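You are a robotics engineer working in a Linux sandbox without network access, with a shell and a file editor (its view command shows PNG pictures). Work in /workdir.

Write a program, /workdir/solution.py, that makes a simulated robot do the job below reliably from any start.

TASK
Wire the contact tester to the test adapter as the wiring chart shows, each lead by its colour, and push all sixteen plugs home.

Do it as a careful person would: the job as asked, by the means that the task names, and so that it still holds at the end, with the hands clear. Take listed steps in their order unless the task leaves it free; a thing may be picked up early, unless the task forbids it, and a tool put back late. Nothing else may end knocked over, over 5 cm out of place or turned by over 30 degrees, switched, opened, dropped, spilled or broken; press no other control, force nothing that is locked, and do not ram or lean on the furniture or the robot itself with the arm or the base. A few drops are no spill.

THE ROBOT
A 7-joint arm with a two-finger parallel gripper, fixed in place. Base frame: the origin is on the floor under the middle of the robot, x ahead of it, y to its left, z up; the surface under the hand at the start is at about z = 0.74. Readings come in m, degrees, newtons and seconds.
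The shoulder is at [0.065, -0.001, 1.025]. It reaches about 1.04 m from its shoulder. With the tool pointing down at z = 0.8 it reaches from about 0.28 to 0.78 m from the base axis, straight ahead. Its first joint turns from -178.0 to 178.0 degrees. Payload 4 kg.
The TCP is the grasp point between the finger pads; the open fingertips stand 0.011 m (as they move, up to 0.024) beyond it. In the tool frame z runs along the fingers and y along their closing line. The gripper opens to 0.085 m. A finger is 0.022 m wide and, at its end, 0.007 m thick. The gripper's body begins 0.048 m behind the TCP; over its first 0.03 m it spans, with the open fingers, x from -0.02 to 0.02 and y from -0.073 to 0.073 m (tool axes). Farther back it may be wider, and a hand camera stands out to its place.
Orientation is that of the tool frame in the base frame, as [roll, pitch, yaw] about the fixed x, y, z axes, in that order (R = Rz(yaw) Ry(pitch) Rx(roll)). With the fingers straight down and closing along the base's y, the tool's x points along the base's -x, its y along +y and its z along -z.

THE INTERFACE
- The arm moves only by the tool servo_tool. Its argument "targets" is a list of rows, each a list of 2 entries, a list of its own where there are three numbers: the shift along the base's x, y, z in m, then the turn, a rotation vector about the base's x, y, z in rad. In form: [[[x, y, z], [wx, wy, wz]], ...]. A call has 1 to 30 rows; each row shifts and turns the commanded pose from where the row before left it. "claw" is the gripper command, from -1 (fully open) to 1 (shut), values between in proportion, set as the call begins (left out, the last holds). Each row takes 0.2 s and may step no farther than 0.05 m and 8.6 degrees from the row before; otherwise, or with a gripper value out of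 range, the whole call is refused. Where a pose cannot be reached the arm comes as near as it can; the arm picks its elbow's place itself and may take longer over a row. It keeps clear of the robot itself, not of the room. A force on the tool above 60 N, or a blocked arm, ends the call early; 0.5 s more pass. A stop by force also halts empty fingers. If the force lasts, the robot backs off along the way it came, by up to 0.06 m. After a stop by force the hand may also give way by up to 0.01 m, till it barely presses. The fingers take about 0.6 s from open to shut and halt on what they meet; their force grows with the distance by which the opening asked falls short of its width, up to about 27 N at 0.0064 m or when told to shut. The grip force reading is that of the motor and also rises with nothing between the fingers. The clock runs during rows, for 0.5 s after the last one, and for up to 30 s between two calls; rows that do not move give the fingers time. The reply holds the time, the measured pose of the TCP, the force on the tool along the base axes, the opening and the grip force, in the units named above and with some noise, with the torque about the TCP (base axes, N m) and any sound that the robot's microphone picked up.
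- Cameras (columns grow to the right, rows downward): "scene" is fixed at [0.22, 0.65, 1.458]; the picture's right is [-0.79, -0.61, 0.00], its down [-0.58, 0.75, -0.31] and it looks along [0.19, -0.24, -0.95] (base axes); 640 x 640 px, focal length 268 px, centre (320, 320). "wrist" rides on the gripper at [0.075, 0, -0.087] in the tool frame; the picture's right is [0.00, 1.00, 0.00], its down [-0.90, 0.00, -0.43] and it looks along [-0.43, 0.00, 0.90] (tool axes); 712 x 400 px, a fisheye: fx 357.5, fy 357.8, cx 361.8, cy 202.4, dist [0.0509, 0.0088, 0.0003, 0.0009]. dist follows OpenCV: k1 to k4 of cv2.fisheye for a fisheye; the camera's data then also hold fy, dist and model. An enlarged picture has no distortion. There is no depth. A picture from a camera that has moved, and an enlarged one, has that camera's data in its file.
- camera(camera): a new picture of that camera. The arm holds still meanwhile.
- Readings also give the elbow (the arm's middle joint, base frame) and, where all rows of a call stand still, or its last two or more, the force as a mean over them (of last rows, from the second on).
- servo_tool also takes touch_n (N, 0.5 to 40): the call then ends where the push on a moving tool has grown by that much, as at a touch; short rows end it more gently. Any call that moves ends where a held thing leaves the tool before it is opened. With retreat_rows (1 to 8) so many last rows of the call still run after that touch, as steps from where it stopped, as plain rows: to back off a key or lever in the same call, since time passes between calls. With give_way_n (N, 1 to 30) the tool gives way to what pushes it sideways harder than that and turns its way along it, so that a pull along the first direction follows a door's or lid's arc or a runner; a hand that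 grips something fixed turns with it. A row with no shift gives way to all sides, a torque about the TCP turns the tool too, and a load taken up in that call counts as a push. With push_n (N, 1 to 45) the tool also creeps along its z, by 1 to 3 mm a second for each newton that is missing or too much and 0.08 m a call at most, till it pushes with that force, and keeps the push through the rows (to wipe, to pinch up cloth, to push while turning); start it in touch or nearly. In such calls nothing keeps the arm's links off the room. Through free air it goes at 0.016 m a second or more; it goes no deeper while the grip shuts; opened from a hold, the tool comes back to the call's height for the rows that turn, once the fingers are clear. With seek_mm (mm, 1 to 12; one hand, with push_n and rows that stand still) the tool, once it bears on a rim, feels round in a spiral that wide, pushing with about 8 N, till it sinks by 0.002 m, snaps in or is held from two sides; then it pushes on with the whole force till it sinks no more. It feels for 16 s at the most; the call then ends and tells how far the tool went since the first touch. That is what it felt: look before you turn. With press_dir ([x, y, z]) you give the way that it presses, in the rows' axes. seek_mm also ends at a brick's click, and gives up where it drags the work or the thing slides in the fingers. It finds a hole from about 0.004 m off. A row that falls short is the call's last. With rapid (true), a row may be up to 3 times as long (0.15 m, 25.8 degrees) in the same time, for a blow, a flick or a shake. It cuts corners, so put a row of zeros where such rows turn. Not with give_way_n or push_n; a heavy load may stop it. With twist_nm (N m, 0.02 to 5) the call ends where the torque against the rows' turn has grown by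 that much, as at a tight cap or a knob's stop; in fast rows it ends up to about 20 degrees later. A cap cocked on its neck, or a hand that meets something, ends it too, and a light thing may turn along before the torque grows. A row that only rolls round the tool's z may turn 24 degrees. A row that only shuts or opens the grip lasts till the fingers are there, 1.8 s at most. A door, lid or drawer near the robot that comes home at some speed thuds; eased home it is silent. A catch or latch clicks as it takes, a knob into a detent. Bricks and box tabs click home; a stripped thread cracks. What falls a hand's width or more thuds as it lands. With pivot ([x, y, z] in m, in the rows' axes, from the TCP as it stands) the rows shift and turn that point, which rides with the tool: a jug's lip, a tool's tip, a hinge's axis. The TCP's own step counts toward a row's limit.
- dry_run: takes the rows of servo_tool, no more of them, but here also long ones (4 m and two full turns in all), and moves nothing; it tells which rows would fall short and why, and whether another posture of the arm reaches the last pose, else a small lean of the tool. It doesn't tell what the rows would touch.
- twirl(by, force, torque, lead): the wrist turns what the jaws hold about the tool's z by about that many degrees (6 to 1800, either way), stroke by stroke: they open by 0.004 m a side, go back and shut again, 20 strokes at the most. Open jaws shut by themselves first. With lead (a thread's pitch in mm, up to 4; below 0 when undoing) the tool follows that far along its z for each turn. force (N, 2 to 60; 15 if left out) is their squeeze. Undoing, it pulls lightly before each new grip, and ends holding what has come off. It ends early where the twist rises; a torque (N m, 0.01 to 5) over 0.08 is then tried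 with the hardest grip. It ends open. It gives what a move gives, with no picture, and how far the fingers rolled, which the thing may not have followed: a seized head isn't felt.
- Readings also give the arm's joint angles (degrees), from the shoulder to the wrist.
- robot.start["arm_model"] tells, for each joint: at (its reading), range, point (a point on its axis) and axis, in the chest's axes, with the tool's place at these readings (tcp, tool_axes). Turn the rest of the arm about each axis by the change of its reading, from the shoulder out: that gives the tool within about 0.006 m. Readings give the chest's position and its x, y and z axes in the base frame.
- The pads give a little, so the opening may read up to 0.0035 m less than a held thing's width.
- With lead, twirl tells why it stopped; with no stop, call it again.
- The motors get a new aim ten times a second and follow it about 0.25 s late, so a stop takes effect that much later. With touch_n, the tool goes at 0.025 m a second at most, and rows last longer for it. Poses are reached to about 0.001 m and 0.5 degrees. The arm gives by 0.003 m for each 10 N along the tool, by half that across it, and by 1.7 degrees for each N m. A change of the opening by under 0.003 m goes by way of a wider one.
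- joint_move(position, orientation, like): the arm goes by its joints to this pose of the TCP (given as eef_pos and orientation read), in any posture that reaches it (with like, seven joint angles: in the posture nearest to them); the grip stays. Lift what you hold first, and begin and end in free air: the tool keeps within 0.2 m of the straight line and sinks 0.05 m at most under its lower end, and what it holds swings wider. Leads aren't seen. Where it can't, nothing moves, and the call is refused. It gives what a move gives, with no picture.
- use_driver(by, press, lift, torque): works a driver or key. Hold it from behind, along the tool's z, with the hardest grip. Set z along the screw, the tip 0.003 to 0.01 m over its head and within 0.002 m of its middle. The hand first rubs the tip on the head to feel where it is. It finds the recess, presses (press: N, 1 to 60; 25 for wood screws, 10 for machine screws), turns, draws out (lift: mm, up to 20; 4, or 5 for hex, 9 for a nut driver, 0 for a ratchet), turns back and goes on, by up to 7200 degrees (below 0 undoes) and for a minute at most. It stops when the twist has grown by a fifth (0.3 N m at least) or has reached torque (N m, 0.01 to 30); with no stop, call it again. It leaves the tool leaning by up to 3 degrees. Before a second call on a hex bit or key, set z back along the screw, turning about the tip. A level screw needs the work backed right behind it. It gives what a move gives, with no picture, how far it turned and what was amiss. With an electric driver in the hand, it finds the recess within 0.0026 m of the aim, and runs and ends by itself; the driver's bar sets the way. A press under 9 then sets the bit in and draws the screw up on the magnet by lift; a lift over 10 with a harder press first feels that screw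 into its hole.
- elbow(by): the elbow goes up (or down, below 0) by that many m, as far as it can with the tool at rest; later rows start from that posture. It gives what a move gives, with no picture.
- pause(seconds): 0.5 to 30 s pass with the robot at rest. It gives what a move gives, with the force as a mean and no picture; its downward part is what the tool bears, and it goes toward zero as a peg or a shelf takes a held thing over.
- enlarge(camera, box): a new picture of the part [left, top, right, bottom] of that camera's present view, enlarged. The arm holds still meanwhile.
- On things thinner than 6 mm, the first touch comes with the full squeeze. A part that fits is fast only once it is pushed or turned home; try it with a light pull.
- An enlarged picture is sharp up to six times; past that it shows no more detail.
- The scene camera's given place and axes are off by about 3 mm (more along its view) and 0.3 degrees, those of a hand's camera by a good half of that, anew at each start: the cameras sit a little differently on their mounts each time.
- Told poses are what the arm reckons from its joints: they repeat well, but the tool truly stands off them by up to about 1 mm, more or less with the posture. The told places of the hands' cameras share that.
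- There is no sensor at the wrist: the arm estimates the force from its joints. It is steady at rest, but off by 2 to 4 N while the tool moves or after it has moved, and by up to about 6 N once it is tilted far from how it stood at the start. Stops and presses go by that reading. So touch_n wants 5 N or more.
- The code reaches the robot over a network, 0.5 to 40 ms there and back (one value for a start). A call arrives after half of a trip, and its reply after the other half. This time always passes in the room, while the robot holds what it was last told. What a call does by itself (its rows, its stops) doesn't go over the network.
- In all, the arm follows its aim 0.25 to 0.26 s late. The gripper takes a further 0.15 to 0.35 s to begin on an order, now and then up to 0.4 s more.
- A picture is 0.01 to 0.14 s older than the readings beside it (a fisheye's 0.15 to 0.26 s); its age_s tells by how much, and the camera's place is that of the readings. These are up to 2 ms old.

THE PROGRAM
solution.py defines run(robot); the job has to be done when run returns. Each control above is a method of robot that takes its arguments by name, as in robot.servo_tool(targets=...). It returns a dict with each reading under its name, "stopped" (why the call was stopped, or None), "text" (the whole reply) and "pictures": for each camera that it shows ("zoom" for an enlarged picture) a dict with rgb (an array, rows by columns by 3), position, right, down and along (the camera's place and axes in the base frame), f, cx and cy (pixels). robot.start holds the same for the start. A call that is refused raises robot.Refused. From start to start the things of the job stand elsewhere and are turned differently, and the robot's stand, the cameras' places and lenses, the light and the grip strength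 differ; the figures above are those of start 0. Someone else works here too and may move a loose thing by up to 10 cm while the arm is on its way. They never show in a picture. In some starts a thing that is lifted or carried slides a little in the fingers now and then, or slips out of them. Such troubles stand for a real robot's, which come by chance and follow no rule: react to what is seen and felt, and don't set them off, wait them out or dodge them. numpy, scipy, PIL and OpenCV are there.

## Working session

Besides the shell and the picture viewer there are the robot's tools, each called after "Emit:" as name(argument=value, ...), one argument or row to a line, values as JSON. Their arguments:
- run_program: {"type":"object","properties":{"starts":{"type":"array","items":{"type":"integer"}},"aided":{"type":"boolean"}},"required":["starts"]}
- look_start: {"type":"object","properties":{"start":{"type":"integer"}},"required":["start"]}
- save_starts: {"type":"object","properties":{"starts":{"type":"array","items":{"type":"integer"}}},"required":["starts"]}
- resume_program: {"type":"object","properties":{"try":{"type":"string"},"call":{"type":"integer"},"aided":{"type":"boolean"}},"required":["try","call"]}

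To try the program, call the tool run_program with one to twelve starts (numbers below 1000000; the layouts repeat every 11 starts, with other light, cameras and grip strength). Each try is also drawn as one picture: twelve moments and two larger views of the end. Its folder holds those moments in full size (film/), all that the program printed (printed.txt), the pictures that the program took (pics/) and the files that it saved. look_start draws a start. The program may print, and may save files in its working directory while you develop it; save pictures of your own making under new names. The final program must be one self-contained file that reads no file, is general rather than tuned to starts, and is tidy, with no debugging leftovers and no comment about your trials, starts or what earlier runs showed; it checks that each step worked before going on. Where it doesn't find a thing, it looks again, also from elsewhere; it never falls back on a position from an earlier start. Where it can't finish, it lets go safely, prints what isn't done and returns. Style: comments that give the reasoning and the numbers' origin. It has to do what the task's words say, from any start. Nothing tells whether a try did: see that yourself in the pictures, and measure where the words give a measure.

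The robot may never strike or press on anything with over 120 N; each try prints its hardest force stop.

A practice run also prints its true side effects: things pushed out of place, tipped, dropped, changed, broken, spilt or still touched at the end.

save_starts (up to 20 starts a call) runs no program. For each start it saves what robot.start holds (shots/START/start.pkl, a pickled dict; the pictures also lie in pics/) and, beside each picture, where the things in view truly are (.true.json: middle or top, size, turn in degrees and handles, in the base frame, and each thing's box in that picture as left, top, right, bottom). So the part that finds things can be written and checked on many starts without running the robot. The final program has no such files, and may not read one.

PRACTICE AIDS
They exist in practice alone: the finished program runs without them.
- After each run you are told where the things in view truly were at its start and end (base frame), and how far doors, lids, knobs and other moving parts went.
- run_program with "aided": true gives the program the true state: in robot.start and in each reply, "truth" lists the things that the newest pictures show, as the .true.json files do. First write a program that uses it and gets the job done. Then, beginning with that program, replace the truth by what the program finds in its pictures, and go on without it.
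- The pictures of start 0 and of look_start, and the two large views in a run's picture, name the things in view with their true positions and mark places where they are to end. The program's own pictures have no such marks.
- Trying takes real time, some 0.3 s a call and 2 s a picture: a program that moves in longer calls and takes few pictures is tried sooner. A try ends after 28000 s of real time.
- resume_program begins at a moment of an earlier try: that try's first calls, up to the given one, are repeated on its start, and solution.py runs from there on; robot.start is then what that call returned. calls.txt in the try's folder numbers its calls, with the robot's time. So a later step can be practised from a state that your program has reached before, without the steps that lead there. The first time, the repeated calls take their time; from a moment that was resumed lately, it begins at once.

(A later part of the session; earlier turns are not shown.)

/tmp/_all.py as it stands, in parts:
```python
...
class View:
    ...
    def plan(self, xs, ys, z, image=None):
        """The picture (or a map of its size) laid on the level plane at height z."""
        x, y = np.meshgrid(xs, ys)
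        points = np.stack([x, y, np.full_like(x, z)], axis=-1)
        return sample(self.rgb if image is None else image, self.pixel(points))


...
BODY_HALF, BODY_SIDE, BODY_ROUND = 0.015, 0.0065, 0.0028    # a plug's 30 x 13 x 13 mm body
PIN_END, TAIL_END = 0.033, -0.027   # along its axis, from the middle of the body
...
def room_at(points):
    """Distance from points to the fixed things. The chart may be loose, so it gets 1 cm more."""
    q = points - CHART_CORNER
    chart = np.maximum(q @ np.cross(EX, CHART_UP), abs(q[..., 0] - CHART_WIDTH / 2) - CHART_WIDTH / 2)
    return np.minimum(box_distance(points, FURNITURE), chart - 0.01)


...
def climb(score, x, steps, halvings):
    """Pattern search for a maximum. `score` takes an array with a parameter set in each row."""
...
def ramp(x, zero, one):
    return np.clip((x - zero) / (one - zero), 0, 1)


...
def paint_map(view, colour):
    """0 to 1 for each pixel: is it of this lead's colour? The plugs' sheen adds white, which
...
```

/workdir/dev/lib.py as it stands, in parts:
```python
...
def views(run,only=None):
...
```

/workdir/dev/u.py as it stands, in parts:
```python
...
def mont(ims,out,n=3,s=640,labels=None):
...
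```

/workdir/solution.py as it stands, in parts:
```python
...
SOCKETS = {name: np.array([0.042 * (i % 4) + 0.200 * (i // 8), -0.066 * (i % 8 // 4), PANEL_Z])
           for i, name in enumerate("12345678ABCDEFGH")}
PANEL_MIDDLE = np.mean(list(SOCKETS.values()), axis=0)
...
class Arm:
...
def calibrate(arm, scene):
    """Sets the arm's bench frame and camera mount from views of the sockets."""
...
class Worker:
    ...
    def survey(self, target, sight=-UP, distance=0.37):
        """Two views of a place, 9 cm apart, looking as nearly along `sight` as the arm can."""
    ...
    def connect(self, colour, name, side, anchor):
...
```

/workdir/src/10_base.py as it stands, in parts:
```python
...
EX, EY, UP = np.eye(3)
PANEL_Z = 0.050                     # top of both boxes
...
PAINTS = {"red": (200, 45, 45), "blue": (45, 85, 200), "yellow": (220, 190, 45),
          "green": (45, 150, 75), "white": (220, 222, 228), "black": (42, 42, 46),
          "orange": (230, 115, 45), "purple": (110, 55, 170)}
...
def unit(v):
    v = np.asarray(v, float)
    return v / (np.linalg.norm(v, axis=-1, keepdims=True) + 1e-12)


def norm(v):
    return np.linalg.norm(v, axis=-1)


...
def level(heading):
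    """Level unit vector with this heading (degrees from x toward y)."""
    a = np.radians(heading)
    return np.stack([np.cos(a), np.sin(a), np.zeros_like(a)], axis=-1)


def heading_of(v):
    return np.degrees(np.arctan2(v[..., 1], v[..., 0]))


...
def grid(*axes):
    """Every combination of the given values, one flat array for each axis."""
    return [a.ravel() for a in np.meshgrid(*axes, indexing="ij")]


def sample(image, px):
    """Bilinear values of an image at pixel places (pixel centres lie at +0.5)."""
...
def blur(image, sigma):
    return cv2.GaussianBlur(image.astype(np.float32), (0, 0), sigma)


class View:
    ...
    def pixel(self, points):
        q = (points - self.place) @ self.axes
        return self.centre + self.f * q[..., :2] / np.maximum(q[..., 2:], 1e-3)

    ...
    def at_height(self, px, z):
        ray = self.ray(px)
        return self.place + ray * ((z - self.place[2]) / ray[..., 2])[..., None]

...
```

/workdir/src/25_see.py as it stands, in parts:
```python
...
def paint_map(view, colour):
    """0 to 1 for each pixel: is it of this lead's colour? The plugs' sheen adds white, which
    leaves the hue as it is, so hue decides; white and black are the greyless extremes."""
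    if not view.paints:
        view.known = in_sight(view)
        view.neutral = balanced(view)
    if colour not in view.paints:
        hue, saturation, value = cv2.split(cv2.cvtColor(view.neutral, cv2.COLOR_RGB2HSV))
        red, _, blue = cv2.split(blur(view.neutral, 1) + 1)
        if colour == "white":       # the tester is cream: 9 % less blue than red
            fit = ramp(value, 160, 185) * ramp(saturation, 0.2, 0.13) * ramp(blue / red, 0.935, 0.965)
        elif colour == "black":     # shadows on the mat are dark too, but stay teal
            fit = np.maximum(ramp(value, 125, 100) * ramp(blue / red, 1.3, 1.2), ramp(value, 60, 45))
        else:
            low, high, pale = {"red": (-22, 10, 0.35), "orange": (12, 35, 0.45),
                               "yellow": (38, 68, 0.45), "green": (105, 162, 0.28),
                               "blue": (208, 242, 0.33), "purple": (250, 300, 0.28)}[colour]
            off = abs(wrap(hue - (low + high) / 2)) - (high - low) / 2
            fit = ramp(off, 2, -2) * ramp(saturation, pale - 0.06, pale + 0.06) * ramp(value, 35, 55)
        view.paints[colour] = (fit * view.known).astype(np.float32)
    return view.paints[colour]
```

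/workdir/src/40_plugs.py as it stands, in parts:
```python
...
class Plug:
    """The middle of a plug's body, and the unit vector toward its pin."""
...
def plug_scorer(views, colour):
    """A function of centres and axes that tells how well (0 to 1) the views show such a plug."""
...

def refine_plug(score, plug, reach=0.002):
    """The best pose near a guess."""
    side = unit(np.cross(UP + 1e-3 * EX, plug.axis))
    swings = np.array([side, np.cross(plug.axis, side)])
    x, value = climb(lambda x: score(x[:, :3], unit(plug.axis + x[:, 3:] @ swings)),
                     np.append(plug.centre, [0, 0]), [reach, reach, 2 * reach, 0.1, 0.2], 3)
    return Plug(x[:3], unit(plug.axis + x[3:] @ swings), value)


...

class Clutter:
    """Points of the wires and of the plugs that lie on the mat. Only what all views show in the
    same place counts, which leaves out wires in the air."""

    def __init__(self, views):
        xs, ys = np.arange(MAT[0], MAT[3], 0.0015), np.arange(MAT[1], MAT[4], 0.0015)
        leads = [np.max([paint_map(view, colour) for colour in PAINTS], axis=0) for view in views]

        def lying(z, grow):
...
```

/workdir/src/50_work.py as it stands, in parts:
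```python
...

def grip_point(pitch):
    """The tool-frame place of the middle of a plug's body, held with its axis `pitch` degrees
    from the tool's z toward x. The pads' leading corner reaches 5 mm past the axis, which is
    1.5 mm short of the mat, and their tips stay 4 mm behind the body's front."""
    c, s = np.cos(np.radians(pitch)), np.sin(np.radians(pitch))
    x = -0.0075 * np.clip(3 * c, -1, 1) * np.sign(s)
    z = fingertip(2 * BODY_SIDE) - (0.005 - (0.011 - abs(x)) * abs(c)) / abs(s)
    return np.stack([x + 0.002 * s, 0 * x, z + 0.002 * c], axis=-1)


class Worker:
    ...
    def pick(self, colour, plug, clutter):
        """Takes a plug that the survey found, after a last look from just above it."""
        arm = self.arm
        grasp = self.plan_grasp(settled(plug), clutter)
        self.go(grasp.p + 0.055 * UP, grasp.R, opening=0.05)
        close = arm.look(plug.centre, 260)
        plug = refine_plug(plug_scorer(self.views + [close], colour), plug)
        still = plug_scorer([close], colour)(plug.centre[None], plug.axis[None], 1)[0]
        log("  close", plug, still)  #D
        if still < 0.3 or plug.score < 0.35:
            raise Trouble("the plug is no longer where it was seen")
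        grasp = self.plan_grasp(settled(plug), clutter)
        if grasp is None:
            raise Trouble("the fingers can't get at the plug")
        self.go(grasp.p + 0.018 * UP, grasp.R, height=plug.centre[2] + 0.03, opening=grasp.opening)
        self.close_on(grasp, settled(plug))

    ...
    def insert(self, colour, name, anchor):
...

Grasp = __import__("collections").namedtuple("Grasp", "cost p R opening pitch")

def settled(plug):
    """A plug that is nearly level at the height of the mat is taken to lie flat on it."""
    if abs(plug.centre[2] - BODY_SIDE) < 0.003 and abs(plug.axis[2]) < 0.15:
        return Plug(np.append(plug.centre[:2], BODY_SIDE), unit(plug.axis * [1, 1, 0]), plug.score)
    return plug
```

View /workdir/pics/a.png

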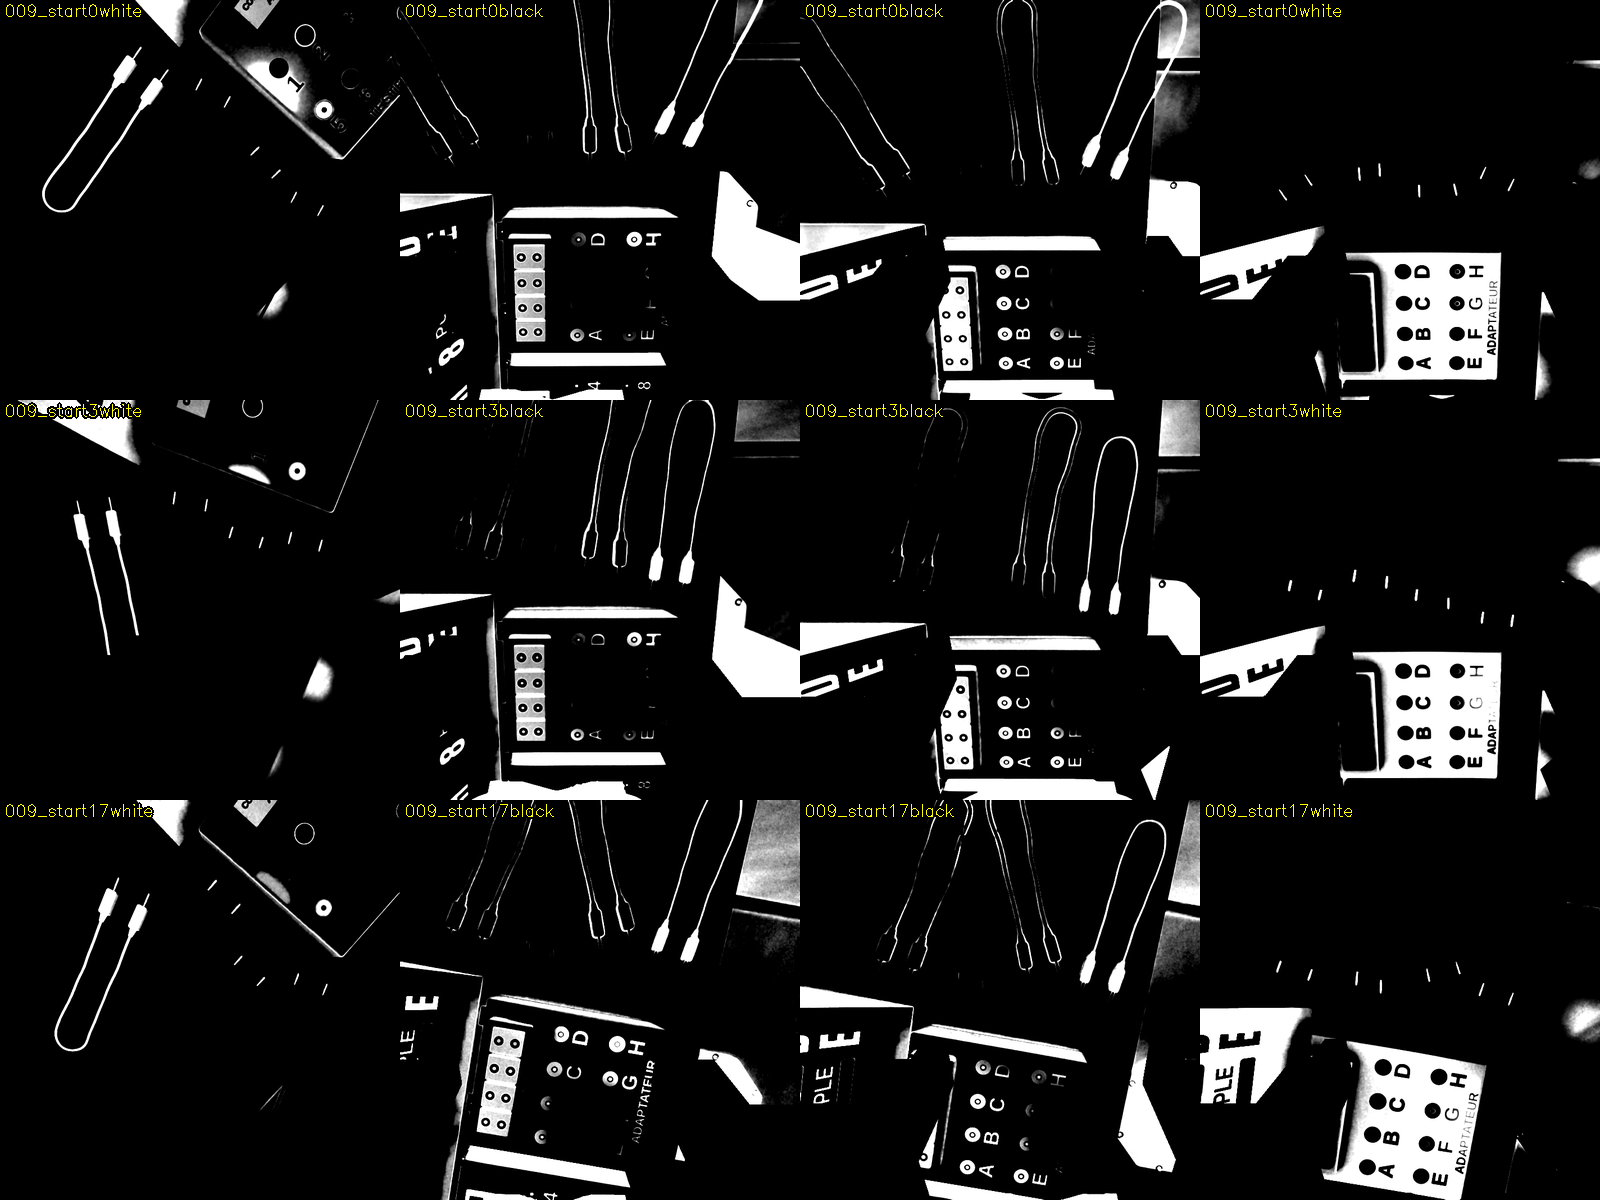

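```bash
cd /workdir && python3 - <<'EOF'
import re
p='src/40_plugs.py'; s=open(p).read()
a=s.index('def refine_plug'); b=s.index('class Clutter')
s=s[:a]+'''def sunk(centres, axes):
    """How deep plugs in these poses would stick in the fixed things."""
    s, radius = np.array([(PIN_END, 0.001), (0.012, BODY_SIDE), (-0.012, BODY_SIDE), (TAIL_END, 0.002)]).T
    return np.max(radius - room_at(centres[:, None] + s[:, None] * axes[:, None]), axis=1)


def refine_plug(score, plug, reach=0.002):
    """The best pose near a guess. Height and tilt show only weakly from above, so a plug that
    fits nearly as well lying flat on the mat or on a box is taken to do so."""
    side = unit(np.cross(UP + 1e-3 * EX, plug.axis))
    swings = np.array([side, np.cross(plug.axis, side)])

    def free(x):
        centres, axes = x[:, :3], unit(plug.axis + x[:, 3:] @ swings)
        return score(centres, axes) * ramp(sunk(centres, axes), 0.012, 0.001)

    x, value = climb(free, np.append(plug.centre, [0, 0]), [reach, reach, 2 * reach, 0.1, 0.2], 3)
    plug = Plug(x[:3], unit(plug.axis + x[3:] @ swings), value)
    z = BODY_SIDE + PANEL_Z * (plug.centre[2] > PANEL_Z)
    if abs(plug.centre[2] - z) < 0.01 and abs(plug.axis[2]) < 0.6:
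        x, value = climb(lambda x: score(np.insert(x[:, :2], 2, z, axis=1), level(x[:, 2])),
                         np.append(plug.centre[:2], heading_of(plug.axis)), [reach, reach, 6], 3)
        if value > plug.score - 0.05:
            return Plug(np.append(x[:2], z), level(x[2]), value)
    return plug


def find_plugs(views, colour):
    """The loose plugs of a colour that two or more views show, in any pose, the best first."""
    score, guesses = plug_scorer(views, colour), []
    view = views[0]
    mask = cv2.morphologyEx((paint_map(view, colour) > 0.5).astype(np.uint8), cv2.MORPH_CLOSE,
                            np.ones((3, 3)))
    depth = cv2.distanceTransform(mask, cv2.DIST_L2, 5)
    scale = view.f * abs(view.axes[2, 2]) / view.place[2]   # pixels per metre on the mat
    # A plug is a patch too thick for a wire and too thin for a box or the chart.
    thick = (depth > 0.0033 * scale) & (ndimage.maximum_filter(depth, int(0.016 * scale)) < 0.014 * scale)
    peaks = blur(depth * thick, 0.005 * scale)
    rows, columns = np.nonzero(thick & (peaks == ndimage.maximum_filter(peaks, int(0.012 * scale))))
    heading, rise = grid(np.arange(0, 360, 12.0), np.radians([-80, -60, -40, -20, 0, 20, 45]))
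    axes = np.tile(level(heading) * np.cos(rise)[:, None] + UP * np.sin(rise)[:, None], (4, 1))
    shifts = np.repeat([-0.006, -0.002, 0.002, 0.006], len(heading))[:, None] * axes
    solid = [blur(paint_map(v, colour), 0.003 * scale) + 0.6 * (1 - v.known) for v in views[1:]]
    spots = np.column_stack([columns, rows]) + 0.5
    for spot in spots[np.unique(spots // (0.006 * scale), axis=0, return_index=True)[1]]:
        line = view.at_height(spot, np.arange(-0.3, 0.14, 0.003))
        agree = np.mean([sample(image, v.pixel(line)) for v, image in zip(views[1:], solid)], axis=0)
        agree *= room_at(line) > -0.003
        tops = np.nonzero((agree == ndimage.maximum_filter(agree, 9)) & (agree > 0.55))[0]
        for centre in line[tops[np.argsort(-agree[tops])[:3]]]:
            values = score(centre + shifts, axes) * ramp(sunk(centre + shifts, axes), 0.016, 0.005)
            best = values.argmax()
            guesses.append(Plug(centre + shifts[best], axes[best], values[best]))
    guesses = sorted(guesses, key=lambda plug: -plug.score)[:12]
    found, plugs = [refine_plug(score, guess) for guess in guesses if guess.score > 0.15], []
    for plug in sorted(found, key=lambda plug: -plug.score):
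        # A patch in a picture can belong to one plug only.
        if plug.score > 0.4 and all(norm(v.pixel(plug.centre) - v.pixel(other.centre)) > 0.008 * scale
                                    for other in plugs for v in views):
            plugs.append(plug)
    return plugs


'''+s[b:]
open(p,'w').write(s)
p='src/50_work.py'; s=open(p).read()
a=s.index('Grasp = __import__')
s=s[:a]
s=s.replace('settled(plug)','plug')
s=s.replace('''def grip_point(pitch):''','''Grasp = collections.namedtuple("Grasp", "cost p R opening pitch")


def pitch_of(held):
    """Degrees from the tool's z toward its x of a held plug's axis."""
    return np.degrees(np.arctan2(held.axis[0], held.axis[2]))


def grip_point(pitch):''').replace(']}\n\n\nGrasp',']}\nGrasp')
open(p,'w').write(s)
p='src/10_base.py'; s=open(p).read()
s='import collections\n'+s
open(p,'w').write(s)
EOF
cd dev && python3 -c "
from lib import *
import time
for r in ['009_start0','009_start3','009_start17']:
    V=list(views(r).values())
    for vs in (V[:2],V[2:]):
        for c in PAINTS:
            t=time.time();pl=find_plugs(vs,c)
            if pl: print(r,c,pl,round(time.time()-t,2))
"
```

```text
009_start0 blue [Plug([-87.1  62.2   6.5] h10 up0 s0.91), Plug([-80.4  22.9   6.5] h10 up0 s0.90)] 0.12
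009_start0 green [Plug([-107.5 -160.3    6.5] h13 up0 s0.92), Plug([-117.  -121.4    6.5] h13 up0 s0.91)] 0.09
009_start0 white [Plug([-106.5  105.1    6.5] h1 up0 s0.88), Plug([-107.4  145.1    6.5] h1 up0 s0.87)] 0.25
009_start0 orange [Plug([-105.1  -35.7    6.5] h-7 up0 s0.93), Plug([-109.6  -75.3    6.5] h-7 up0 s0.92)] 0.18
009_start0 red [Plug([444.7 -58.5   6.5] h-167 up0 s0.94), Plug([443.6 -15.7   6.5] h-178 up0 s0.94)] 0.15
009_start0 yellow [Plug([436.4 174.    6.5] h-152 up0 s0.94), Plug([456.  138.9   6.5] h-151 up0 s0.93)] 0.14
009_start0 white [Plug([217.2 -84.6  91.8] h-16 up55 s0.45), Plug([190.7 -21.9  56.5] h79 up0 s0.44), Plug([311.6  -4.5  56.5] h-43 up0 s0.40)] 1.21
009_start0 black [Plug([ 450.3 -145.3    6.5] h156 up0 s0.80), Plug([ 466.1 -108.5    6.5] h156 up0 s0.76), Plug([170.8  63.   57.7] h56 up45 s0.45)] 1.21
009_start0 purple [Plug([471.   34.4   6.5] h-179 up0 s0.93), Plug([465.7  60.8   6.5] h-179 up0 s0.93), Plug([455.2  34.3  86.5] h178 up-21 s0.49)] 0.18
009_start3 blue [Plug([-90.   58.4   6.5] h9 up0 s0.86), Plug([-84.8  18.8   6.5] h8 up0 s0.86)] 0.1
009_start3 green [Plug([ -82.  -132.2    6.5] h5 up0 s0.90), Plug([-86.3 -92.6   6.5] h5 up0 s0.89)] 0.1
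009_start3 white [Plug([-121.6  123.9    6.5] h27 up0 s0.81), Plug([-138.3  152.7   24.2] h12 up34 s0.62)] 0.19
009_start3 orange [Plug([-106.1  -18.5    6.5] h1 up0 s0.93), Plug([-104.9  -58.5    6.5] h1 up0 s0.93)] 0.09
009_start3 red [Plug([425.5 -54.3   6.5] h179 up0 s0.93), Plug([436.7 -15.4   6.5] h172 up0 s0.93)] 0.1
009_start3 yellow [Plug([448.9 145.3   6.5] h161 up0 s0.94), Plug([436.6 107.3   6.5] h161 up0 s0.94)] 0.1
009_start3 white [Plug([190.5  22.6  56.5] h-81 up0 s0.48), Plug([218.  -83.8  92.8] h-17 up55 s0.44), Plug([349.1  16.5  77.6] h-87 up46 s0.43), Plug([190.2 -16.5  56.5] h80 up0 s0.42), Plug([184.  -76.8  56.5] h118 up0 s0.40)] 0.99
009_start3 black [Plug([ 406.1 -101.2    6.5] h174 up0 s0.69), Plug([ 402.1 -140.7    6.5] h174 up0 s0.66), Plug([229.8  56.4  76.5] h179 up4 s0.47), Plug([168.3  64.2  55.2] h55 up45 s0.45)] 1.24
009_start3 purple [Plug([453.3  23.5   6.5] h172 up0 s0.92), Plug([461.2  62.6   6.5] h166 up0 s0.92)] 0.12
009_start17 blue [Plug([-79.3  52.8   6.5] h-4 up0 s0.88), Plug([-82.2  13.1   6.5] h-4 up0 s0.87)] 0.12
009_start17 green [Plug([ -84.8 -150.3    6.5] h19 up0 s0.92), Plug([ -98.3 -113.     6.5] h19 up0 s0.91)] 0.1
009_start17 white [Plug([-145.    99.     6.5] h13 up0 s0.86), Plug([-153.6  138.3    6.5] h14 up0 s0.84)] 0.08
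009_start17 orange [Plug([-130.5  -29.7    6.5] h-3 up0 s0.92), Plug([-132.5  -69.8    6.5] h-4 up0 s0.92)] 0.1
009_start17 red [Plug([478.  -55.4   6.5] h-153 up0 s0.94), Plug([463.2 -21.7   6.5] h-160 up0 s0.94), Plug([447.2 -37.7 118.1] h-154 up20 s0.48)] 0.14
009_start17 yellow [Plug([441.9 154.5   6.5] h166 up0 s0.95), Plug([438.2 114.6   6.5] h167 up0 s0.94)] 0.09
009_start17 white [Plug([345.2  15.7  72.9] h-88 up53 s0.45), Plug([368.6 117.2  46.4] h-91 up-31 s0.42), Plug([188.6 -20.4  56.5] h80 up0 s0.42)] 0.93
009_start17 black [Plug([ 458.4 -104.1    6.5] h172 up0 s0.79), Plug([ 452.7 -143.1    6.5] h171 up0 s0.72), Plug([358.8  51.1  48. ] h84 up3 s0.41)] 0.94
009_start17 purple [Plug([439.1  31.1   6.5] h-172 up0 s0.92), Plug([444.1  60.8   6.5] h-178 up0 s0.92), Plug([311.2 139.3  74. ] h-15 up9 s0.47)] 0.15
```

```bash
cd /workdir/dev && python3 -c "
from lib import *
ims=[]
for r,c,P,i in [('009_start3','black',(0.4061,-0.1012),2),('009_start0','black',(0.4503,-0.1453),2),('009_start3','white',(-0.1383,0.1527),0)]:
    V=list(views(r).values())
    for v in V[i:i+2]:
        m=paint_map(v,c)
        xs=P[0]+np.arange(-.04,.04,.0002);ys=P[1]+np.arange(-.04,.04,.0002)
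        ims.append(np.clip(v.plan(xs,ys,0.0065,v.neutral),0,255).astype(np.uint8));ims.append((np.dstack([v.plan(xs,ys,0.0065,m)]*3)*255).astype(np.uint8))
        print(v.plan([P[0]],P[1]+np.arange(-.012,.0121,.001),0.0065,v.neutral)[:,0].T.round().astype(int))
mont(ims,'../pics/a.png',4,400)
"
```

```text
[[ 86  84  84  79  69  60  61  61  61  60  58  58  58  57  54  43  32  28  27  30  38  46  51  57  61]
 [120 117 113 104  85  68  64  62  60  60  59  58  57  57  54  44  35  33  34  41  53  63  71  79  86]
 [124 121 117 109  89  72  67  65  64  62  62  61  60  61  57  46  36  34  36  43  55  66  74  82  88]]
[[ 93  92  92  91  84  70  65  70  75  76  76  77  78  78  77  67  49  42  52  65  72  76  79  81  83]
 [126 125 124 122 109  85  72  72  75  77  77  78  78  78  77  68  52  49  64  82  93  99 104 109 112]
 [130 128 127 124 112  88  75  75  78  80  80  80  81  80  79  70  54  51  66  85  95 101 107 111 115]]
[[ 93  92  79  62  59  59  59  60  60  59  59  59  58  51  40  32  29  28  26  27  39  48  53  59  64]
 [134 127 104  72  62  60  60  59  59  59  59  59  58  52  40  33  33  35  35  38  54  67  75  83  92]
 [140 133 109  77  66  63  62  62  62  62  62  62  60  53  41  34  33  36  37  40  56  70  77  86  95]]
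[[ 84  83  80  68  56  57  58  58  58  58  57  55  54  53  48  38  31  33  35  36  39  42  47  52  58]
 [120 117 109  87  64  59  57  58  58  57  56  54  53  52  47  38  32  37  43  47  53  59  65  72  81]
 [124 121 113  90  67  61  60  59  60  59  58  57  56  54  48  39  33  38  45  48  54  60  66  74  83]]
[[ 94  93  91  90  88  84  78  71  71  92 122 142 148 154 166 186 206 219 224 223 222 221 222 221 221]
 [133 132 130 127 125 120 110 100  95 110 135 151 157 162 173 190 207 218 223 222 220 219 219 219 219]
 [135 134 132 130 128 122 112 102  96 110 136 152 157 162 173 191 207 218 222 221 220 219 220 219 219]]
[[ 93  93  92  91  89  86  83  78  74  74  92 123 145 164 188 209 217 220 219 218 218 218 218 218 218]
 [131 131 129 127 125 120 115 108 101  97 109 134 153 169 191 209 216 219 218 216 216 216 215 215 216]
 [133 133 132 130 127 122 118 111 103  99 110 135 154 169 191 209 216 218 217 216 216 216 215 215 215]]
```

View /workdir/pics/a.png

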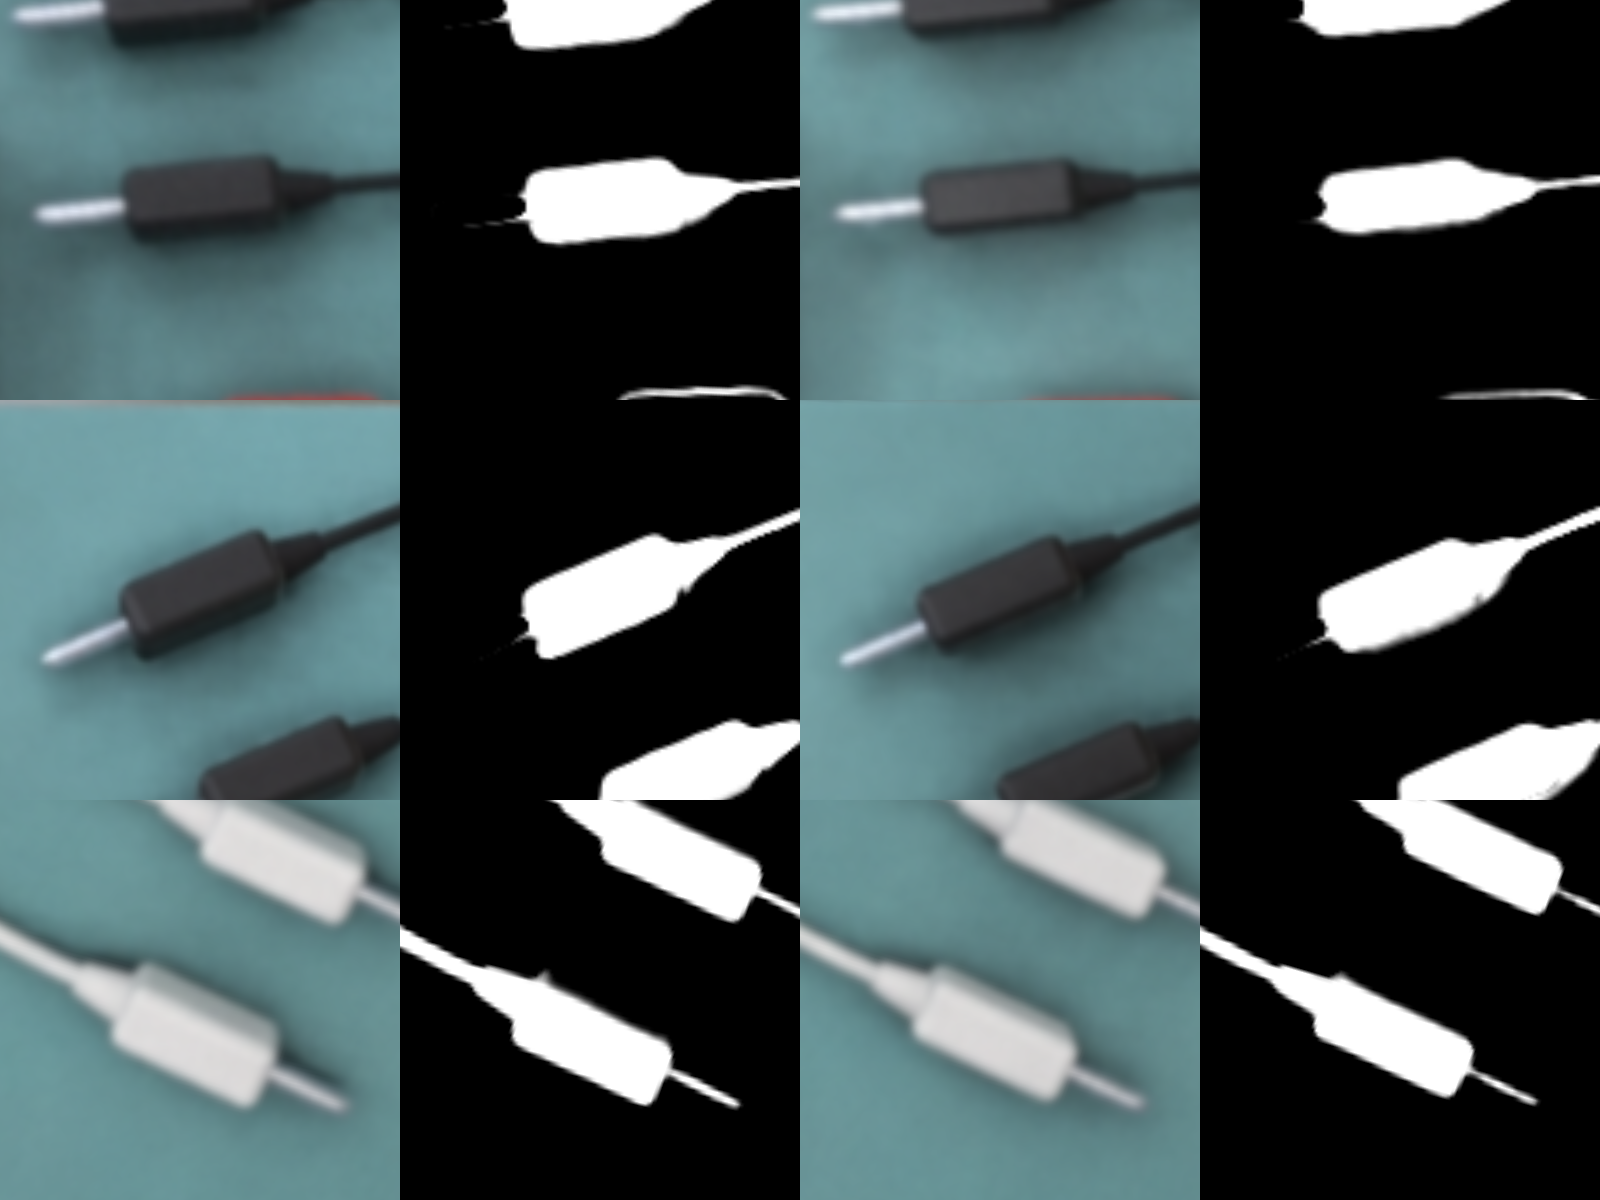

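```bash
cd /workdir && python3 - <<'EOF'
p='src/25_see.py'; s=open(p).read()
s=s.replace("fit = ramp(value, 160, 185) * ramp(saturation, 0.2, 0.13)","fit = ramp(value, 120, 145) * ramp(saturation, 0.2, 0.13)")
s=s.replace("fit = np.maximum(ramp(value, 125, 100) * ramp(blue / red, 1.3, 1.2), ramp(value, 60, 45))","fit = np.maximum(ramp(value, 125, 100) * ramp(saturation, 0.26, 0.17), ramp(value, 32, 22))")
open(p,'w').write(s)
EOF
cat > dev/e7.py <<'EOF'
def run(robot):
    arm=Arm(robot)
    calibrate(arm,robot.start['pictures']['scene'])
    w=Worker(arm)
    for c,a,b,side in [("red","C","1","right"),("blue","2","F","left"),("green","4","H","left")]:
        if w.connect(c,a,side,None):
            w.connect(c,b,side,SOCKETS[a]+0.042*UP)
    w.survey(PANEL_MIDDLE)
EOF
cat > dev/mk.sh <<'EOF'
#!/bin/bash
cd /workdir; cat src/[1-8]*.py src/90_dev.py $1 > solution.py; python3 -m pyflakes solution.py 2>/dev/null | head; python3 -c "import ast;ast.parse(open('solution.py').read())"
EOF
chmod +x dev/mk.sh; dev/mk.sh dev/e7.py
cd dev && python3 -c "
from lib import *
import time
for r in ['009_start0','009_start3','009_start17']:
    V=list(views(r).values())
    for vs,c in ((V[:2],'white'),(V[2:],'black')):
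            t=time.time();pl=find_plugs(vs,c)
            if pl: print(r,c,pl,round(time.time()-t,2))
"
```

```text
009_start0 white [Plug([-106.8  144.7    6.5] h0 up0 s0.96), Plug([-106.1  104.8    6.5] h1 up0 s0.95), Plug([ -19.5 -109.7    6.5] h-84 up0 s0.46), Plug([-40.1 -51.4 119.6] h-44 up-69 s0.45)] 0.49
009_start0 black [Plug([ 465.6 -109.1    6.5] h157 up0 s0.78), Plug([ 450.5 -143.5   17.2] h146 up36 s0.74), Plug([164.3  68.7  48.1] h84 up16 s0.58), Plug([168.4 -78.   55.7] h-60 up45 s0.43), Plug([358.7  -3.4  40.9] h91 up-34 s0.42)] 1.12
009_start3 white [Plug([-138.9  160.     6.5] h27 up0 s0.94), Plug([-121.1  123.8    6.5] h26 up0 s0.94), Plug([-120.1   99.9  122.4] h36 up-7 s0.48), Plug([-43.4 115.6  32.2] h-70 up-62 s0.45), Plug([-33.9 -97.   53.2] h-97 up10 s0.41)] 0.41
009_start3 black [Plug([408.5 -98.6  21.6] h160 up50 s0.65), Plug([ 404.3 -136.8   22.1] h152 up51 s0.63), Plug([ 345.1 -108.6    6.5] h-98 up0 s0.51), Plug([359.   48.8  46. ] h88 up-21 s0.46), Plug([169.  -59.7  56.5] h-105 up0 s0.43), Plug([168.5  51.7  55.7] h57 up45 s0.42), Plug([168.7 -48.   56.5] h106 up0 s0.41), Plug([171.8  43.6  56.5] h-75 up0 s0.41)] 1.3
009_start17 white [Plug([-153.1  137.9    6.5] h13 up0 s0.95), Plug([-144.6   98.9    6.5] h12 up0 s0.94)] 0.36
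009_start17 black [Plug([ 457.6 -102.7   17.3] h165 up37 s0.74), Plug([ 452.  -141.7   17.7] h161 up38 s0.67), Plug([ 342.9 -140.5  137.6] h-59 up-77 s0.41)] 0.75
```

Emit:
run_program(
  starts=[0,3,17],
  aided=true,
)

```text
start 0: the program ran to its end; ended at 359 s after 257 calls; force stops 0; side effects: none; picture: runs/010_start0/film.png
truly, at the start (base frame, m): red test lead middle [0.668, 0.055, 0.743]; red test plug middle [0.558, 0.115, 0.746], turned 151.0 degrees; red test plug middle [0.587, 0.146, 0.746], turned 147.0 degrees; blue test lead middle [0.162, 0.629, 0.743]; blue test plug middle [0.249, 0.541, 0.746], turned 146.0 degrees; blue test plug middle [0.273, 0.574, 0.746], turned 144.0 degrees; yellow test lead middle [0.827, 0.231, 0.743]; yellow test plug middle [0.704, 0.245, 0.746], turned 176.0 degrees; yellow test plug middle [0.715, 0.284, 0.746], turned 162.0 degrees; green test lead middle [0.007, 0.512, 0.743]; green test plug middle [0.101, 0.431, 0.746], turned 174.0 degrees; green test plug middle [0.122, 0.465, 0.746], turned 156.0 degrees; white test lead middle [0.216, 0.717, 0.743]; white test plug middle [0.289, 0.617, 0.746], turned 142.0 degrees; white test plug middle [0.317, 0.645, 0.746], turned 132.0 degrees; black test lead middle [0.564, -0.055, 0.742]
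truly, at the end (base frame, m): red test lead middle [0.392, 0.392, 0.828]; red test plug middle [0.288, 0.469, 0.802], turned -160.0 degrees; red test plug middle [0.488, 0.268, 0.803], turned -10.0 degrees; blue test lead middle [0.303, 0.337, 0.82]; blue test plug middle [0.317, 0.439, 0.803], turned -69.0 degrees; blue test plug middle [0.431, 0.275, 0.803], turned -74.0 degrees; yellow test lead middle [0.827, 0.231, 0.743]; yellow test plug middle [0.704, 0.245, 0.746], turned 176.0 degrees; yellow test plug middle [0.715, 0.284, 0.746], turned 162.0 degrees; green test lead middle [0.433, 0.298, 0.838]; green test plug middle [0.471, 0.191, 0.802], turned -105.0 degrees; green test plug middle [0.377, 0.38, 0.802], turned -85.0 degrees; white test lead middle [0.216, 0.717, 0.743]; white test plug middle [0.289, 0.617, 0.746], turned 143.0 degrees; white test plug middle [0.317, 0.645, 0.746], turned 132.0 degrees; black test lead middle [0.564, -0.055, 0.742]

start 3: the program ran to its end; ended at 391 s after 269 calls; force stops 1, the hardest at 60 N; side effects: none; picture: runs/010_start3/film.png
truly, at the start (base frame, m): red test lead middle [0.602, 0.007, 0.743]; red test plug middle [0.513, 0.096, 0.746], turned 133.0 degrees; red test plug middle [0.548, 0.116, 0.746], turned 122.0 degrees; blue test lead middle [0.123, 0.595, 0.743]; blue test plug middle [0.208, 0.505, 0.746], turned 144.0 degrees; blue test plug middle [0.232, 0.537, 0.746], turned 142.0 degrees; yellow test lead middle [0.708, 0.103, 0.743]; yellow test plug middle [0.635, 0.203, 0.746], turned 127.0 degrees; yellow test plug middle [0.671, 0.221, 0.746], turned 116.0 degrees; green test lead middle [0.02, 0.488, 0.743]; green test plug middle [0.103, 0.396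, 0.746], turned 147.0 degrees; green test plug middle [0.128, 0.427, 0.746], turned 137.0 degrees; white test lead middle [0.148, 0.664, 0.743]; white test plug middle [0.257, 0.606, 0.746], turned 167.0 degrees; white test plug middle [0.27, 0.643, 0.746], turned 157.0 degrees; black test lead middle [0.527, -0.031, 0.743]
truly, at the end (base frame, m): red test lead middle [0.412, 0.175, 0.809]; red test plug middle [0.453, 0.233, 0.802], turned 71.0 degrees; red test plug middle [0.548, 0.129, 0.753], turned 120.0 degrees; blue test lead middle [0.212, 0.408, 0.785]; blue test plug middle [0.26, 0.531, 0.746], turned -33.0 degrees; blue test plug middle [0.282, 0.404, 0.802], turned -166.0 degrees; yellow test lead middle [0.708, 0.103, 0.743]; yellow test plug middle [0.635, 0.203, 0.746], turned 127.0 degrees; yellow test plug middle [0.671, 0.221, 0.746], turned 116.0 degrees; green test lead middle [0.417, 0.275, 0.854]; green test plug middle [0.436, 0.156, 0.803], turned 170.0 degrees; green test plug middle [0.342, 0.344, 0.802], turned -85.0 degrees; white test lead middle [0.148, 0.664, 0.743]; white test plug middle [0.257, 0.606, 0.746], turned 167.0 degrees; white test plug middle [0.27, 0.643, 0.746], turned 157.0 degrees; black test lead middle [0.527, -0.031, 0.743]

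start 17: the program ran to its end; ended at 377 s after 260 calls; force stops 0; side effects: none; picture: runs/010_start17/film.png
truly, at the start (base frame, m): red test lead middle [0.88, 0.028, 0.744]; red test plug middle [0.76, 0.057, 0.746], turned 83.0 degrees; red test plug middle [0.774, 0.092, 0.746], turned 89.0 degrees; blue test lead middle [0.352, 0.604, 0.743]; blue test plug middle [0.419, 0.499, 0.746], turned 129.0 degrees; blue test plug middle [0.449, 0.526, 0.746], turned 128.0 degrees; yellow test lead middle [0.935, 0.117, 0.743]; yellow test plug middle [0.854, 0.207, 0.746], turned -140.0 degrees; yellow test plug middle [0.885, 0.233, 0.746], turned 158.0 degrees; green test lead middle [0.2, 0.456, 0.742]; green test plug middle [0.302, 0.386, 0.746], turned -147.0 degrees; green test plug middle [0.319, 0.423, 0.746], turned -155.0 degrees; white test lead middle [0.344, 0.688, 0.743]; white test plug middle [0.436, 0.604, 0.746], turned 145.0 degrees; white test plug middle [0.457, 0.638, 0.746], turned 147.0 degrees; black test lead middle [0.77, -0.071, 0.743]
truly, at the end (base frame, m): red test lead middle [0.737, 0.24, 0.795]; red test plug middle [0.674, 0.114, 0.746], turned 139.0 degrees; red test plug middle [0.665, 0.233, 0.802], turned 75.0 degrees; blue test lead middle [0.495, 0.293, 0.868]; blue test plug middle [0.494, 0.404, 0.802], turned -95.0 degrees; blue test plug middle [0.589, 0.216, 0.802], turned -120.0 degrees; yellow test lead middle [0.935, 0.117, 0.743]; yellow test plug middle [0.854, 0.207, 0.746], turned -145.0 degrees; yellow test plug middle [0.885, 0.233, 0.746], turned 159.0 degrees; green test lead middle [0.614, 0.268, 0.838]; green test plug middle [0.648, 0.156, 0.802], turned -125.0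 degrees; green test plug middle [0.554, 0.344, 0.802], turned -105.0 degrees; white test lead middle [0.345, 0.689, 0.743]; white test plug middle [0.436, 0.604, 0.746], turned 138.0 degrees; white test plug middle [0.457, 0.638, 0.746], turned 147.0 degrees; black test lead middle [0.77, -0.071, 0.743]
```

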